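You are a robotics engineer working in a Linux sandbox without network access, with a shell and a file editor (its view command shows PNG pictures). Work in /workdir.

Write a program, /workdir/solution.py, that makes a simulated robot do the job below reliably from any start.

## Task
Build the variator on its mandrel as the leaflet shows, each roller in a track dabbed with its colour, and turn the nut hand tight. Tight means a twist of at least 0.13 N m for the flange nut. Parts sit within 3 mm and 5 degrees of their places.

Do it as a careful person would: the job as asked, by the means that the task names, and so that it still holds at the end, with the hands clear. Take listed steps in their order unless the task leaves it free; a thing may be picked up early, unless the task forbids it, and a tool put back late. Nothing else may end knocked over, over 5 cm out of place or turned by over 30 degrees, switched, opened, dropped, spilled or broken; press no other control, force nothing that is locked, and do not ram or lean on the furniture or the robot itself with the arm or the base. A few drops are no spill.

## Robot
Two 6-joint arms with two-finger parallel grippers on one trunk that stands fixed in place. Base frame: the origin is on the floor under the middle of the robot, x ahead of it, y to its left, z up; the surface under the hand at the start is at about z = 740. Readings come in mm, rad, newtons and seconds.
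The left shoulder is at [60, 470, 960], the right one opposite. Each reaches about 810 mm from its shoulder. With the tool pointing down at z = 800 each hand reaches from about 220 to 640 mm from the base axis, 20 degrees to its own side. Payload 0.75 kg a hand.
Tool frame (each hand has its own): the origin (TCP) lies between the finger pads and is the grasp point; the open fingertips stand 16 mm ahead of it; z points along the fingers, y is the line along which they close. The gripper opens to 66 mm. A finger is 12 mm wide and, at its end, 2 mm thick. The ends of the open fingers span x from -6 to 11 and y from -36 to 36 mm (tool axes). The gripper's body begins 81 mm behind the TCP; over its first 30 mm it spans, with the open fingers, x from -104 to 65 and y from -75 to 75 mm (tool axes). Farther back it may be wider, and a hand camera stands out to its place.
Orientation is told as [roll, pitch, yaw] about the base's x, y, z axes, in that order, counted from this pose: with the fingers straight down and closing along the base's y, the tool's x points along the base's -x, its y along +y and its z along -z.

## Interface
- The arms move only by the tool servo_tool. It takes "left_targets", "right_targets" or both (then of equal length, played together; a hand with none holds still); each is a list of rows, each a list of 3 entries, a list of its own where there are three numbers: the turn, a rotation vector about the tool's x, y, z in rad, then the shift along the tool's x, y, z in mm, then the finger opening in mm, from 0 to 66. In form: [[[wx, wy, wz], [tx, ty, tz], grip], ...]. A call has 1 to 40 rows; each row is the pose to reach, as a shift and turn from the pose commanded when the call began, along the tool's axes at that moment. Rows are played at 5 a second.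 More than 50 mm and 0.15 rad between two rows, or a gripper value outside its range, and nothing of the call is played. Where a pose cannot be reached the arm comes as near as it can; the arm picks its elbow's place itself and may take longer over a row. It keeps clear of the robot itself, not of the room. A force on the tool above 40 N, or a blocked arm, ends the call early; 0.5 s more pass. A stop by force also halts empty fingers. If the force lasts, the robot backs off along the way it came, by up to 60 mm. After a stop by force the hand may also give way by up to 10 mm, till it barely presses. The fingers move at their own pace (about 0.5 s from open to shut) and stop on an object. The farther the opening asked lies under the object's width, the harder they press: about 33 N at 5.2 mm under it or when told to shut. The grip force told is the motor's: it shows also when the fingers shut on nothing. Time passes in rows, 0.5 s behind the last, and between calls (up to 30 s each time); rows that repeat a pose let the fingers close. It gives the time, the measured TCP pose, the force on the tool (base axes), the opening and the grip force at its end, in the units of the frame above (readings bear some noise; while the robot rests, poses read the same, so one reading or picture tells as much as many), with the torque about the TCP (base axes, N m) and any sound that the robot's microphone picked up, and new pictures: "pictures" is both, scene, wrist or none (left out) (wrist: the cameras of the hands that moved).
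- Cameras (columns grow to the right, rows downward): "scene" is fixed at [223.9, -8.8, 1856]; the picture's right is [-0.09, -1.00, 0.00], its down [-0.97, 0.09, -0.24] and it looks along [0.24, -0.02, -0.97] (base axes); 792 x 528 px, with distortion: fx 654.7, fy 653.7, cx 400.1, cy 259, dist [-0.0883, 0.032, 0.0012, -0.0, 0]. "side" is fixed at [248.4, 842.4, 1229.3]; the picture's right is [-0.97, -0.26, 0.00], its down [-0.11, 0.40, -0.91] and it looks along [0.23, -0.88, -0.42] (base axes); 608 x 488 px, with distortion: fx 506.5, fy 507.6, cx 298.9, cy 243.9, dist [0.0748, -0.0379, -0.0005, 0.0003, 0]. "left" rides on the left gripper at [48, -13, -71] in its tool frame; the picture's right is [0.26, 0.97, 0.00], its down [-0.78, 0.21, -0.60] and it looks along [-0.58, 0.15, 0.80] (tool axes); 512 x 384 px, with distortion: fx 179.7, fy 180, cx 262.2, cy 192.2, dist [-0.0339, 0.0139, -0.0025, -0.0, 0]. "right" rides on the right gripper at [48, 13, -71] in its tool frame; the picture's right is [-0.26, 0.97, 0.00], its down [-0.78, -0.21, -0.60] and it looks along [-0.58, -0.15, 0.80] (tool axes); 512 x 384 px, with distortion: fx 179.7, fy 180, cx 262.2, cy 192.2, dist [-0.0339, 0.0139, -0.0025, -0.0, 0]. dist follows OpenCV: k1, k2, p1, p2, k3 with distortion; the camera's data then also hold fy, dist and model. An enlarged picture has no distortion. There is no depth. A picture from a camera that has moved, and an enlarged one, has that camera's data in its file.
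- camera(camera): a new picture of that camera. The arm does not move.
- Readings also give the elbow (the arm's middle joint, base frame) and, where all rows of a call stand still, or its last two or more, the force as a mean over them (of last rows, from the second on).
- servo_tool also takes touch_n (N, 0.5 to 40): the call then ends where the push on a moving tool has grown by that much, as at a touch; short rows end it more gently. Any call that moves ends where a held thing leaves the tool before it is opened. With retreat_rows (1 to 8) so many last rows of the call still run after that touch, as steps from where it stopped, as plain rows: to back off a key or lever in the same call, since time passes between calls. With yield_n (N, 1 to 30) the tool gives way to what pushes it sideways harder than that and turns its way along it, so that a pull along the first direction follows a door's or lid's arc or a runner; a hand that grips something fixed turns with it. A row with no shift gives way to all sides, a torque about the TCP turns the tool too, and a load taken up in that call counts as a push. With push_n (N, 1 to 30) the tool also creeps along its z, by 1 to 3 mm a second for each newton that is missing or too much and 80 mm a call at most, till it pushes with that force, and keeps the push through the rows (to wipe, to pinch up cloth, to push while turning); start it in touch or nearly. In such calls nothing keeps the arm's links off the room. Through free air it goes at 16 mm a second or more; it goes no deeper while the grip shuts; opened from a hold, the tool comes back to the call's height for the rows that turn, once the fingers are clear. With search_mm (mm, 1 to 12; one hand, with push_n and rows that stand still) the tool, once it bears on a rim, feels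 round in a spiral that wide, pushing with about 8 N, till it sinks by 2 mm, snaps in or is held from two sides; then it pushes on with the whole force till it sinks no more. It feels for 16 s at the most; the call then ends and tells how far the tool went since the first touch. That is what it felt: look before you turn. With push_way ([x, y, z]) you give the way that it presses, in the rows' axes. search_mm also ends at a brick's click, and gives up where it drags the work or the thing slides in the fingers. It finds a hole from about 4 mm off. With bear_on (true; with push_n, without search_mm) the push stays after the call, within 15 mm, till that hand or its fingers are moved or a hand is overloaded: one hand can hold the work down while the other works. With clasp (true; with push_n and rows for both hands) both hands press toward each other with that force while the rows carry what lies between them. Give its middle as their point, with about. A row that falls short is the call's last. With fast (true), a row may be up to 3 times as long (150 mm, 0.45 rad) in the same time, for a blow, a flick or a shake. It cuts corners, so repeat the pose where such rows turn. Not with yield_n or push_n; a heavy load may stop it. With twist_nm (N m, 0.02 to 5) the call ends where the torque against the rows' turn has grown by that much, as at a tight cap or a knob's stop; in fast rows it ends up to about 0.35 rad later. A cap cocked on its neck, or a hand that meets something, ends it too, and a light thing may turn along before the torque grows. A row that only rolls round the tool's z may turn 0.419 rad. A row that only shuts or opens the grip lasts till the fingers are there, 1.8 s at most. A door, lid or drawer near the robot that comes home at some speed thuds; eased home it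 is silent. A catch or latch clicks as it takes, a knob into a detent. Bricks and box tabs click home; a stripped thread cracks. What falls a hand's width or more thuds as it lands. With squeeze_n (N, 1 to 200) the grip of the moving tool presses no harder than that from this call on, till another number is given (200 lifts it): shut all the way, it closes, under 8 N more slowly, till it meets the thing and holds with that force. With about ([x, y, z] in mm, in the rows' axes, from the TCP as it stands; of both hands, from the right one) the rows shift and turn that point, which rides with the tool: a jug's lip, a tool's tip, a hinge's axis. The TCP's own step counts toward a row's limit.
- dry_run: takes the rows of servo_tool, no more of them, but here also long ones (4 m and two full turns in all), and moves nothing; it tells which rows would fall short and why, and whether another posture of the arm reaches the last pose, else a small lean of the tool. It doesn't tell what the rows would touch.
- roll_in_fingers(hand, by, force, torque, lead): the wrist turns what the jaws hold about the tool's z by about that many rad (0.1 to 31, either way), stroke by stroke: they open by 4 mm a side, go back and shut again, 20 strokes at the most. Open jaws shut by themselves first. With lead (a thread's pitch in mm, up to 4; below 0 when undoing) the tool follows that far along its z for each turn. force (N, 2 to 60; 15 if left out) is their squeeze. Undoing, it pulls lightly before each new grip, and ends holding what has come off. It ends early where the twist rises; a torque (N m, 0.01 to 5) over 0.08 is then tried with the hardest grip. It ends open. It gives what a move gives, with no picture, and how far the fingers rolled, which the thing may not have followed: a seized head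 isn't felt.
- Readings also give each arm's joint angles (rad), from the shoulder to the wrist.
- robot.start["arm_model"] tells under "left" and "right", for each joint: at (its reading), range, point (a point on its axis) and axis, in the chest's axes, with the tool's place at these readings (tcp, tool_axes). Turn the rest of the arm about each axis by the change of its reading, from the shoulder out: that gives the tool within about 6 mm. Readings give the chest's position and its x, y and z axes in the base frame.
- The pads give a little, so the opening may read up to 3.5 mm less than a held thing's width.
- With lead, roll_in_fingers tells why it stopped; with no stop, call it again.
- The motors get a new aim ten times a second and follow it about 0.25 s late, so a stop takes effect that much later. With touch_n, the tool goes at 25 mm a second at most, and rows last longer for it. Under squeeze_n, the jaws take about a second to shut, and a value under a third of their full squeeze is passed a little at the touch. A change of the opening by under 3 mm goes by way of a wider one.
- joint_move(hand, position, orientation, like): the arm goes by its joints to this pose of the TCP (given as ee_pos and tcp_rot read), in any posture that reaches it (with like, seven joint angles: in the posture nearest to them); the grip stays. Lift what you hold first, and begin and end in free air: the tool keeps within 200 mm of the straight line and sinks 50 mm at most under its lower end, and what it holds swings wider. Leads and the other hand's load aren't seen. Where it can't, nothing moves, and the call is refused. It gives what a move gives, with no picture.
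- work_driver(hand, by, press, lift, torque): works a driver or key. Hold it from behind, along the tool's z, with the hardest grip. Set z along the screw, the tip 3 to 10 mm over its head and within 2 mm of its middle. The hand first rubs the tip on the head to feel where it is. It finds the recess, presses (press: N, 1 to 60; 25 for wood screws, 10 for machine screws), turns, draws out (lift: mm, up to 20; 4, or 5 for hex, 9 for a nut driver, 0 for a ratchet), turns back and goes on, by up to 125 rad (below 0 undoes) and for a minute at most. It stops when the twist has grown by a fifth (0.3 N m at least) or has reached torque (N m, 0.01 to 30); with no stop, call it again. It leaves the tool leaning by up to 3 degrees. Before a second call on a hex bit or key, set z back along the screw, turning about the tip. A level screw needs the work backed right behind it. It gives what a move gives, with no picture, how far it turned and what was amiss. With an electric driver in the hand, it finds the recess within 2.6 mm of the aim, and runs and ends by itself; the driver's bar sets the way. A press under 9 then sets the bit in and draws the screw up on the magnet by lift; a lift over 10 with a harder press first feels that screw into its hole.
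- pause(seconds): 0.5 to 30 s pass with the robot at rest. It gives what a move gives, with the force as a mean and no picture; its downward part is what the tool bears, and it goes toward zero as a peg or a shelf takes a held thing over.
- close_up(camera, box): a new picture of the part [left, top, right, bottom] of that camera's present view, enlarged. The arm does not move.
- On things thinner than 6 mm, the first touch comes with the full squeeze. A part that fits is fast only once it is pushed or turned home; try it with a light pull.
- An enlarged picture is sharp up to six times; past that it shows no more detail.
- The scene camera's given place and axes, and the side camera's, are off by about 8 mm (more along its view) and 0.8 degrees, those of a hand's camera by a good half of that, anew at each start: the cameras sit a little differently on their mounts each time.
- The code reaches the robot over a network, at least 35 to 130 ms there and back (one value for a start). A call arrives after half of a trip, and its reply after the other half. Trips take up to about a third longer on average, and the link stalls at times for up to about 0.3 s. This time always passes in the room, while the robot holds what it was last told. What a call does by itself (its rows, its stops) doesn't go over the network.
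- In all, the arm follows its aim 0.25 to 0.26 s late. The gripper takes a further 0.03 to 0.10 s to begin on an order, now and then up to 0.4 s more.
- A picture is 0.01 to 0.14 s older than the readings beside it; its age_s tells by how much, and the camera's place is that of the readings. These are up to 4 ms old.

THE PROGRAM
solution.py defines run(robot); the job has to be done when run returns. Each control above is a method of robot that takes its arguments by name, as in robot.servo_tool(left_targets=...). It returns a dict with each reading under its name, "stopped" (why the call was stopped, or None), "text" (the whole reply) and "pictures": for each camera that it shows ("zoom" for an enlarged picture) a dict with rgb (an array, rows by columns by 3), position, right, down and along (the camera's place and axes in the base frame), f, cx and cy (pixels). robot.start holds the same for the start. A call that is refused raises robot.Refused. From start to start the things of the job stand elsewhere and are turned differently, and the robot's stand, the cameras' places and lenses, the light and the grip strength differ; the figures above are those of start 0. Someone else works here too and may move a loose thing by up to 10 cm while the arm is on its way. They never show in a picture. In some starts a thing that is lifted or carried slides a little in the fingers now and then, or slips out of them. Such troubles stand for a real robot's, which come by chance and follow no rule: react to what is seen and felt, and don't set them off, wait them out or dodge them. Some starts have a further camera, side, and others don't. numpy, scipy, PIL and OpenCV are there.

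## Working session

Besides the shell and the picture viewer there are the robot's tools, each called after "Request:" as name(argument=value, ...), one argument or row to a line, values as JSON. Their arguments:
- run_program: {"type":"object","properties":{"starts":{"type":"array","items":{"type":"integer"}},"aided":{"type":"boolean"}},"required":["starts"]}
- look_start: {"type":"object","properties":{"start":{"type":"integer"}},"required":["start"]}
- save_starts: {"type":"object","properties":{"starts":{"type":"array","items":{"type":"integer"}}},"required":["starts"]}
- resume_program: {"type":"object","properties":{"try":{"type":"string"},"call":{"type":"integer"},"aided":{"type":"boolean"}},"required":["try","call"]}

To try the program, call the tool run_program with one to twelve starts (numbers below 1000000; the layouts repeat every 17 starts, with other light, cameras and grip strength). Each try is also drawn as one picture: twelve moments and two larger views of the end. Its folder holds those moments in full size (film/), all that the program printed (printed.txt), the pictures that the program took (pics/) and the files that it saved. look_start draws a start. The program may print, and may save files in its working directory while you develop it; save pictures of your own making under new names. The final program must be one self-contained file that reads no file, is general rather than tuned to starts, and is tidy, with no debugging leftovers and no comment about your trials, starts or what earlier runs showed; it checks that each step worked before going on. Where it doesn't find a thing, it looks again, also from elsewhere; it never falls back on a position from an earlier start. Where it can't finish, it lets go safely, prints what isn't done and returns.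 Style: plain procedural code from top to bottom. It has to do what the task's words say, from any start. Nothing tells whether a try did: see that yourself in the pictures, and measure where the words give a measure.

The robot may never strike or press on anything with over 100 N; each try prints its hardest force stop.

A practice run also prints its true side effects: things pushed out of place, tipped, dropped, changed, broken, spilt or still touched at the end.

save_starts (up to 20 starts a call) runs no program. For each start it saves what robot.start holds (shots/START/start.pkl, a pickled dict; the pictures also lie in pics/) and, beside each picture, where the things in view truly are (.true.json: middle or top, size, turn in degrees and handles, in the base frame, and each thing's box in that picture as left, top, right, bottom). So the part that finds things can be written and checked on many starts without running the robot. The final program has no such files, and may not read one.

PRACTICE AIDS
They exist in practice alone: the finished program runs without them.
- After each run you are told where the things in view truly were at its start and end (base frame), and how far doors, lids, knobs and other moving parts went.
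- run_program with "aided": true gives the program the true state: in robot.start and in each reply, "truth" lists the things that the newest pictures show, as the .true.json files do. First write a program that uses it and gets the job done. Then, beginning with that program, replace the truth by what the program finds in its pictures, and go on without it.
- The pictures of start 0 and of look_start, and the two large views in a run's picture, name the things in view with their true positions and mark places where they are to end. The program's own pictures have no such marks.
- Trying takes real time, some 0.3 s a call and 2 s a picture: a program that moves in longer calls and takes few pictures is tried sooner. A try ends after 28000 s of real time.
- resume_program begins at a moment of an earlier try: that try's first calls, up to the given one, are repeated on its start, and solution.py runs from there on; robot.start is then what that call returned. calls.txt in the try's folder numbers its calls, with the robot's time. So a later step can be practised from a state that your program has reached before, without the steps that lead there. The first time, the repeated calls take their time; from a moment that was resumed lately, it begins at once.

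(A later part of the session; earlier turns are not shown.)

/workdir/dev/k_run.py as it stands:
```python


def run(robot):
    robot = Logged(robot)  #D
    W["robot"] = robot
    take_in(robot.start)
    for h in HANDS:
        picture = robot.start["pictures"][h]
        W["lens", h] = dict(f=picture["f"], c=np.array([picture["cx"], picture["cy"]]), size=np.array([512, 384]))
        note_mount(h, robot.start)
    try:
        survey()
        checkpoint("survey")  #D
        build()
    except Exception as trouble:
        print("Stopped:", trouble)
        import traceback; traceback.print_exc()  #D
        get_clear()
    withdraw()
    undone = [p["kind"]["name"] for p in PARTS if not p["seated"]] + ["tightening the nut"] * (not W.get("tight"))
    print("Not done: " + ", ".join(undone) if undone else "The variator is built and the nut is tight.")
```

View /workdir/pics/m.png

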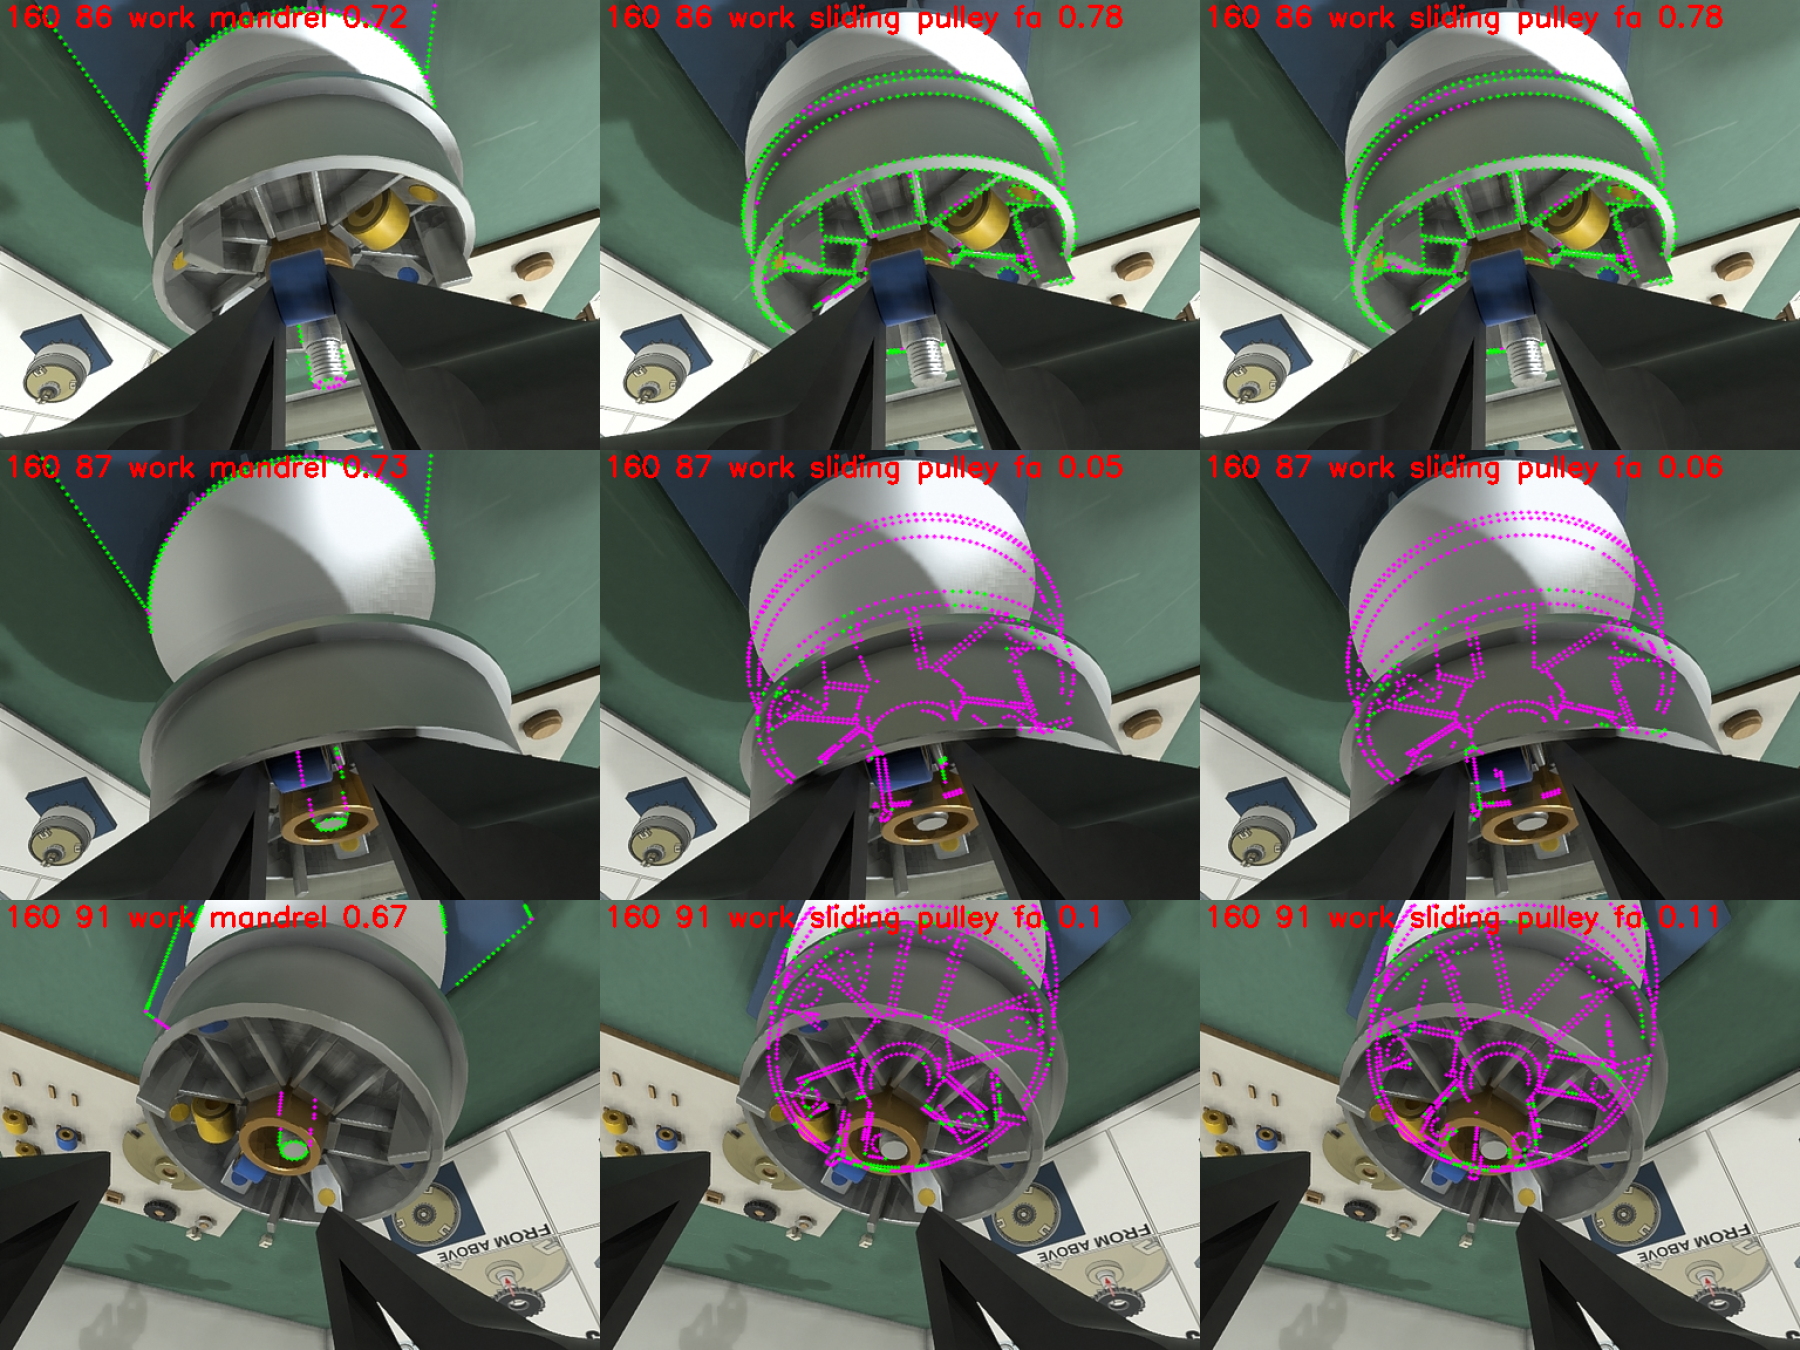

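```bash
cd /workdir && grep -B14 -A3 -m1 'SETBACK stopped' runs/035_start169/trace.txt | cut -c1-130; for s in 162 169; do echo == $s; grep -B150 -m1 'pulley face does not go' runs/035_start$s/trace.txt | grep -E 'PUT slid|MOVE slid|left |slid \[|held' | cut -c1-110 | tail -28; grep -A40 -m1 'pulley face does not go' runs/035_start$s/trace.txt | grep -E 'PUT slid|MOVE slid|left |slid \[|held'| cut -c1-110|head -9; done; echo == 167;  grep -B190 -m1 'slider does not go' runs/035_start167/trace.txt | grep -E 'PUT|MOVE|left |slid \[|spin' | cut -c1-110 | tail -20; grep -h 'work sliding' runs/035_start1*/trace.txt runs/032_start1*/trace.txt | awk '{print int($NF*10)}' | sort -n | uniq -c
```

```text
 102   143   crept to [ 0.46 -0.55 50.13] force [ 3.2 -1.7  3.6]
 103   145   crept to [ 0.71 -0.39 27.72] force [1.2 1.4 4.7]
 104   147   crept to [ 0.67 -0.24  6.2 ] force [ 1.8 -0.2  3.9]
 105   149   crept to [ 1.04 -0.95  5.74] force [ 2.9 -2.5  7.3]
 105   149   left 5.74 lift 3
 108   154   firm 0.7 [ 0.33 -0.47 -0.74 -0.31 -0.14 -3.42] [[ 0.53 -0.3  -0.79]]
 108   154 seated copper shim v56 0.7
 108   154   off [ 0.33 -0.47 -0.74 -0.31 -0.14 -3.42]
 108   154 CHECKPOINT boss cpu 19.03
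 108   154 MOVE boss left 14.66 1 36
 110   161 loose boss v57 0.82
 110   161   moved [ 0.63 -0.94 -0.    0.    0.    0.  ]
 111   163   settled [ -8.3    1.1  -21.09] [ 1.3 -1.1 15.8]
 112   164   settled [ -8.1    1.42 -20.93] [-0.2  0.1 29.4]
 113   166 SETBACK stopped in row 4 (left hand): the force on the tool passed its limit at 40 N (the readings are from after the s
 115   170 CHECKPOINT boss cpu 19.27
 115   170 MOVE boss left 14.72 1 36
 117   173 loose boss v58 0.68
== 162
  95   144 held copper shim v55 0.92
  95   144   slid [-0.11  0.34 -1.16 -1.45 -0.04  1.11] width 31.1
  95   144 PUT copper shim left True 12.65 4 41.
  97   152 held copper shim v56 0.79
  97   152   slid [ 0.94 -0.02  0.59 -2.15 -4.55  1.62] width 30.9
 110   171   left 7.91 lift 4
 113   176 MOVE boss left 14.13 1 36
 174   259 MOVE boss left 14.29 1 36
 182   273 held boss v100 0.7
 182   273   slid [ 0.74  0.02  0.14 -0.23  0.21  0.23] width 23.
 182   273 PUT boss left True 12.15 0 32
 184   281 held boss v101 0.71
 184   281   slid [ 0.05  0.04 -0.06  0.02 -0.17 -0.02] width 23.
 199   301   left -0.05 lift 0
 202   304 MOVE red ring left 14.18 1 45.
 210   320 held red ring v105 0.68
 210   320   slid [ 0.77  0.25 -1.2  -0.11  0.07  0.08] width 31.
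 210   320 PUT red ring left True 12.36 3 41.
 212   328 held red ring v106 0.68
 212   328   slid [ 1.97 -0.12  1.76  0.31 -0.55 -0.23] width 30.9
 220   338   left 0.77 lift 3
 223   342 MOVE sliding pulley face left 13.24 1 44.9
 231   357 held sliding pulley face v110 0.68
 231   357   slid [ 0.54  0.06 -0.06  0.19 -0.05 -0.15] width 31.6
 231   357 PUT sliding pulley face left True 11.42 0 40.9
 233   363 held sliding pulley face v111 0.12
 244   378   left 34.41 lift 0
 246   380 held sliding pulley face v113 0.15
 264   414 MOVE sliding pulley face left 13.9 1 44.9
 272   426 held sliding pulley face v118 0.7
 272   426   slid [ 0.76  0.14 -0.13  0.07  0.07 -0.23] width 32.7
 272   426 PUT sliding pulley face left True 12.9 0 40.9
 275   438 held sliding pulley face v119 0.69
 275   438   slid [-0.2   0.11 -0.06 -0.39 -0.06 -0.17] width 32.7
 283   449   left 0.99 lift 0
 298   482 held roller v124 0.67
 298   482   slid [ 0.25  0.11 -0.34 -0.33 -0.   -0.57] width 13.1
== 169
 159   242 MOVE sliding pulley face left 14.55 1 44.9
 168   261 held sliding pulley face v69 0.71
 168   261   slid [ 0.06 -0.21  0.05 -0.26 -0.27 -0.04] width 32.4
 168   261 PUT sliding pulley face left True 12.27 0 40.9
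 170   267 held sliding pulley face v70 0.67
 170   267   slid [ 0.25 -0.05  0.07  0.07  0.19  0.09] width 32.4
 181   280   left 42.46 lift 0
 183   282 held sliding pulley face v72 0.67
 183   282   slid [ 0.05 -0.   -0.08 -0.15  0.71 -0.04] width 32.2
 188   287   left 40.45 lift 0
 190   289 held sliding pulley face v74 0.64
 190   289   slid [-0.15  0.1   0.38 -0.92 -2.06 -0.29] width 32.7
 201   301   left 42.48 lift 0
 203   303 held sliding pulley face v76 0.67
 203   303   slid [ 0.07 -0.02 -0.01  0.01 -0.2   0.07] width 32.7
 208   308   left 41.94 lift 0
 210   310 held sliding pulley face v78 0.66
 210   310   slid [ 0.01 -0.   -0.05  0.    0.31 -0.02] width 32.7
 225   327   left 42.05 lift 0
 227   329 held sliding pulley face v80 0.65
 227   329   slid [ 0.08  0.   -0.12 -0.05  1.04 -0.18] width 32.7
 235   337   left 42.29 lift 0
 237   339 held sliding pulley face v82 0.68
 237   339   slid [ 0.02 -0.01  0.01  0.01  0.13  0.03] width 32.7
 247   353   left 26.91 lift 0
 249   355 held sliding pulley face v84 0.65
 249   355   slid [ 0.34  0.02 -0.31 -0.37  2.4  -0.16] width 32.7
 255   361   left 41.92 lift 0
 271   392 MOVE sliding pulley face right 12.07 1 44.9
 280   412 held sliding pulley face v89 0.7
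 280   412   slid [ 0.01  0.07 -0.43  0.04  0.02 -0.1 ] width 31.6
 280   412 PUT sliding pulley face right True 11.03 0 40.9
 282   416 held sliding pulley face v90 0.7
 282   416   slid [ 0.13 -0.01  0.03  0.05  0.03  0.04] width 31.6
 287   422   left 41.02 lift 0
 289   424 held sliding pulley face v92 0.67
 289   424   slid [ 0.28  0.02 -0.19  0.03  2.83  0.3 ] width 31.6
== 167
 483   768 MOVE roller None 28.78 0 None
 483   768 spin left 59.44 of 59.44
 496   788 MOVE roller right 22.48 2 26
 508   811   slid [-0.14 -0.04  0.49  1.83 -0.02  0.94] width 12.7
 508   811 PUT roller right False 22.27 0 22
 510   816   slid [-0.08 -0.01  0.15  0.14  0.   -0.01] width 12.7
 515   822 MOVE roller left 12.17 1 26
 527   846   slid [-0.16  0.15 -0.58 -0.58  0.    0.15] width 12.8
 527   846 PUT roller left True 12.02 2 17.4
 529   850   slid [-0.07  0.01  0.24  0.09  0.   -0.01] width 12.8
 538   860   left 1.32 lift 2
 547   870 MOVE ramp plate right 17.41 1 41.84
 556   888   slid [-0.29  0.3   0.35  0.2  -0.03  0.56] width 28.5
 556   888 PUT ramp plate right True 14.09 0 37.84
 558   892   slid [ 0.02 -0.04  0.   -0.09 -0.14  0.01] width 28.5
 579   917   left 13.09 lift 0
 582   920 MOVE nylon slider None 21.67 0 None
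 582   920 spin left 55.55 of 55.55
 593   944 MOVE nylon slider right 15.66 1 30
 602   963 PUT nylon slider right True 12.9 2 26
     19 0
     37 1
      1 3
     90 4
    127 5
    560 6
    909 7
     97 8
```

```bash
cd /workdir && for s in 153 154 156 157 158 162 163 164 166 167 169; do echo == $s $(grep -c 'turned \[' runs/035_start$s/trace.txt); grep -E 'turned \[|nut at' runs/035_start$s/trace.txt | tail -4 | sed 's/stopped in row . (.* hand): //; s/(the readings.*one//' | cut -c1-170; done; for r in runs/035_start1*/ runs/032_start1*/; do echo $r $(grep 'work sliding' $r/trace.txt | awk '$NF<0.35{print $1":"$(NF-1)":"$NF}' | head -8); done
```

```text
== 153 34
 926  1521   turned [-45.08 -25.49] None [-10.5   6.2   0.4] [-0.03  0.03  0.27] 17.5
 928  1522   nut at [  0.55   0.44 128.27] tilt [-0.31  0.34] yaw -18.08 believed -29.97
 932  1530   turned [ 1.32 -1.7 ] the torque grew by the amount asked; the commanded pose is now the measured one [-8.8 13.6 -1.9] [-0.11  0.05 -0.16] 16.1
 934  1532   nut at [  0.17   0.22 128.21] tilt [-0.41  0.05] yaw -18.94 believed -19.78
== 154 36
1113  1858   turned [ -8.61 -43.01] stopped in row 11 (left hand): the torque grew by the amount asked; the commanded pose is now the measured one [ 1.1 -0.1  2.6] [-0.02
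1115  1860   nut at [ -0.23   0.48 128.48] tilt [ 0.06 -0.01] yaw 110.76 believed 109.66
1117  1862   turned [-50.52  -2.59] the torque grew by the amount asked; the commanded pose is now the measured one [ 6.6 -1.8  3.8] [ 0.08  0.31 -0.2 ] 15.8
1119  1864   nut at [ -0.31   0.15 128.28] tilt [0.05 0.07] yaw 108.17 believed 108.16
== 156 13
 761  1312   turned [ -7.83 -36.75] the torque grew by the amount asked; the commanded pose is now the measured one [-0.3  0.8  0.4] [-0.1   0.   -0.25] 16.
 763  1313   nut at [  0.58  -0.   128.73] tilt [-0.05 -0.23] yaw 29.37 believed 29.13
 765  1316   turned [-44.33  -4.69] the torque grew by the amount asked; the commanded pose is now the measured one [-1.1  0.8 -0.2] [-0.06 -0.07 -0.17] 15.8
 767  1318   nut at [  0.55  -0.06 128.93] tilt [-0.05 -0.3 ] yaw 26.08 believed 24.68
== 157 20
 845  1467   turned [ -6.17 -22.12] the torque grew by the amount asked; the commanded pose is now the measured one [-4.6  6.9 -2.7] [-0.12 -0.14 -0.3 ] 16.1
 847  1469   nut at [ -0.11   0.26 128.37] tilt [-0.41 -0.11] yaw -35.94 believed -35.72
 849  1472   turned [-28.52  -2.13] the torque grew by the amount asked; the commanded pose is now the measured one [-3.2  6.1 -0.2] [-0.12  0.02 -0.33] 16.2
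 851  1474   nut at [  0.04   0.05 128.24] tilt [-0.48 -0.19] yaw -37. believed -38.07
== 158 18
 743  1228   turned [ -10.66 -102.01] stopped in row 22 (left hand): the torque grew by the amount asked; the commanded pose is now the measured one [ 9.1 -5.7  2. ] [ 0.
 745  1230   nut at [ -0.2    0.59 128.82] tilt [-0.12  0.98] yaw 59.47 believed 58.46
 749  1237   turned [-51.66  -1.86] the torque grew by the amount asked; the commanded pose is now the measured one [ 1.2  0.5 -2.1] [-0.13 -0.04 -0.1 ] 16.1
 751  1238   nut at [ -0.68   0.27 128.46] tilt [-0.25 -0.19] yaw 58.31 believed 57.6
== 162 36
1214  2022   turned [-20.72 -25.17] None [-10.9   5.    2.1] [-0.05 -0.13  0.24] 18.5
1216  2024   nut at [ -0.2    0.56 128.58] tilt [-0.    0.03] yaw 136.73 believed 116.71
1221  2031   turned [-25.88  -1.53] the torque grew by the amount asked; the commanded pose is now the measured one [-3.9  2.7 -3.3] [-0.16 -0.17 -0.1 ] 16.4
1223  2033   nut at [  0.06   0.71 128.53] tilt [-0.51 -0.03] yaw 136.35 believed 135.2
== 163 13
 748  1315   turned [-53.98 -12.44] the torque grew by the amount asked; the commanded pose is now the measured one [ 1.3 -1.6  0.8] [ 0.12  0.   -0.2 ] 15.9
 750  1316   nut at [  0.72  -0.19 128.19] tilt [-2.02  0.11] yaw -102.04 believed -102.71
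 754  1323   turned [-5.75 -3.08] the torque grew by the amount asked; the commanded pose is now the measured one [-3.5  3.3  0.4] [-0.12 -0.12 -0.22] 15.9
 756  1324   nut at [ -0.52  -0.   128.92] tilt [0.09 0.19] yaw -104.55 believed -105.11
== 164 18
1024  1702   turned [-39.39 -18.81] the torque grew by the amount asked; the commanded pose is now the measured one [-0.4  2.1 -1.4] [-0.03 -0.07 -0.14] 16.4
1026  1703   nut at [  0.51   0.86 128.8 ] tilt [-0.64  0.21] yaw -54.76 believed -56.83
1037  1716   turned [-56.13  -1.33] the torque grew by the amount asked; the commanded pose is now the measured one [-1.3  3.7 -2. ] [-0.14 -0.03 -0.26] 16.4
1039  1717   nut at [  0.7    0.83 128.99] tilt [-0.55  0.18] yaw -56.5 believed -56.09
== 166 13
 615   954   turned [ -40.57 -123.83] stopped in row 18 (left hand): the torque grew by the amount asked; the commanded pose is now the measured one [ 8.4 -9.3  3.8] [ 0.
 617   955   nut at [  0.22   0.33 128.78] tilt [0.27 0.22] yaw 141.4 believed 139.44
 621   963   turned [-42.44  -3.31] the torque grew by the amount asked; the commanded pose is now the measured one [-1.8  4.8 -0.9] [-0.09 -0.09 -0.13] 16.4
 623   964   nut at [ -0.21   0.24 128.92] tilt [ 0.15 -0.07] yaw 140.76 believed 138.09
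== 167 34
1108  1884   turned [-22.89 -45.63] stopped in row 15 (left hand): the torque grew by the amount asked; the commanded pose is now the measured one [-3.1  1.8  0.5] [-0.1 
1110  1885   nut at [  0.92   0.66 128.24] tilt [-0.16  0.15] yaw -148.02 believed -149.68
1114  1894   turned [-6.85 -8.84] the torque grew by the amount asked; the commanded pose is now the measured one [-4.4  6.3 -2.9] [ 0.04 -0.22 -0.06] 16.3
1116  1896   nut at [  0.48   0.35 128.31] tilt [-0.26 -0.06] yaw -154.41 believed -156.86
== 169 34
 978  1514   turned [-22.57 -26.34] the torque grew by the amount asked; the commanded pose is now the measured one [-1.1 -0.2 -0.2] [ 0.05 -0.07 -0.18] 16.2
 980  1516   nut at [ -0.17  -0.31 128.4 ] tilt [-0.34 -0.28] yaw 16.55 believed 15.83
 982  1520   turned [-48.19  -8.58] the torque grew by the amount asked; the commanded pose is now the measured one [ 0.4  2.1 -0.5] [ 0.01  0.1  -0.02] 16.2
 984  1521   nut at [ -0.11  -0.19 128.1 ] tilt [-0.34 -0.3 ] yaw 9.5 believed 7.97
runs/035_start153/
runs/035_start154/
runs/035_start156/
runs/035_start157/
runs/035_start158/
runs/035_start160/ 262:v87:0.05 262:v87:0.06 266:v89:0.1 266:v89:0.12 270:v91:0.1 270:v91:0.11 275:v93:0.09 275:v93:0.11
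runs/035_start162/
runs/035_start163/
runs/035_start164/
runs/035_start166/
runs/035_start167/
runs/035_start169/
runs/032_start119/
runs/032_start120/
runs/032_start121/
runs/032_start122/
runs/032_start123/
runs/032_start124/
runs/032_start126/ 395:v112:0.06 395:v112:0.06
runs/032_start128/
runs/032_start129/
runs/032_start130/
runs/032_start131/
runs/032_start133/
```

```bash
cd /workdir; ls dev; wc -l dev/*.py; grep -n "^def " dev/i_do.py dev/j_job.py dev/k_run.py dev/g_move.py
```

```text
a_base.py
b_shape.py
c_fit.py
d_arm.py
e_parts.py
e_world.py
f_calib.py
g_move.py
g_survey.py
h_find.py
h_plan.py
i_do.py
j_job.py
k_run.py
z_log.py
    87 dev/a_base.py
    97 dev/b_shape.py
   193 dev/c_fit.py
    90 dev/d_arm.py
   112 dev/e_parts.py
   123 dev/e_world.py
   132 dev/f_calib.py
   192 dev/g_move.py
   135 dev/g_survey.py
   263 dev/h_find.py
   270 dev/h_plan.py
   435 dev/i_do.py
   234 dev/j_job.py
    21 dev/k_run.py
    76 dev/z_log.py
  2460 total
dev/i_do.py:5:def alike(k, poses, T):
dev/i_do.py:12:def apart(part, T):
dev/i_do.py:17:def see_loose(h, part):
dev/i_do.py:39:def see_held(h):
dev/i_do.py:70:def move_with(thing, T, riders):
dev/i_do.py:76:def move_work(T):
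dev/i_do.py:81:def correct(v, thing, belief):
dev/i_do.py:98:def riders_of(part):
dev/i_do.py:102:def turn_evidence(v, wheel, angles):
dev/i_do.py:119:def see_turn(v):
dev/i_do.py:131:def see_work(h):
dev/i_do.py:148:def blueness(v, X, solids):
dev/i_do.py:154:def read_tracks():
dev/i_do.py:176:def is_home(k, T, goal):
dev/i_do.py:182:def in_notch(T):
dev/i_do.py:188:def see_work_with(h, part, goal):
dev/i_do.py:200:def see_seated(h, part, felt):
dev/i_do.py:236:def rise(h, height, **options):
dev/i_do.py:240:def descend(h, T, point, near=1.3, above=1.5, then_creep=False):
dev/i_do.py:254:def creep(h, point, to, guided=(0, 0), via=None):
dev/i_do.py:272:def close_on(h, grip):
dev/i_do.py:279:def way_out(part):
dev/i_do.py:287:def pick(part, leg):
dev/i_do.py:312:def let_go(h, opening, height):
dev/i_do.py:325:def put_aside(part, leg):
dev/i_do.py:339:def put_down(h):
dev/i_do.py:358:def lower_onto(h, part, goal, offset):
dev/i_do.py:372:def lookout(h, part, goal):
dev/i_do.py:387:def review():
dev/i_do.py:392:def fit_on(part, leg):
dev/i_do.py:419:def spin(angle):
dev/j_job.py:9:def see_nut(h):
dev/j_job.py:24:def swing(h, T, first, last, pace=1.0, **options):
dev/j_job.py:31:def grasp_nut(h, T, pad, angle):
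dev/j_job.py:49:def tighten():
dev/j_job.py:89:def get_clear():
dev/j_job.py:109:def find_work():
dev/j_job.py:132:def find_again(k):
dev/j_job.py:167:def advance(k):
dev/j_job.py:194:def build():
dev/j_job.py:223:def withdraw():
dev/k_run.py:3:def run(robot):
dev/g_move.py:14:def hand_points(opening):
dev/g_move.py:24:def part_points(part):
dev/g_move.py:29:def clearance(poses, points, solids, floor=True):
dev/g_move.py:37:def strain(h, T):
dev/g_move.py:49:def note_mishap():
dev/g_move.py:55:def within_reach(h, T):
dev/g_move.py:62:def plumb(h, T, rise):
dev/g_move.py:67:def here(h):
dev/g_move.py:71:def go_on(reply):
dev/g_move.py:79:def go(h, path, **options):
dev/g_move.py:83:def is_parked(h):
dev/g_move.py:87:def travel(h, T, **options):
dev/g_move.py:95:def carry(h, T, **options):
dev/g_move.py:112:def settle(h, T, point):
dev/g_move.py:138:def zoom(h, box):
dev/g_move.py:144:def look(h, X, radius):
dev/g_move.py:155:def viewpoint(h, X, distance, lowest, earlier=(), spare=20):
dev/g_move.py:182:def go_to_see(X, distance, earlier, lowest=830):
```

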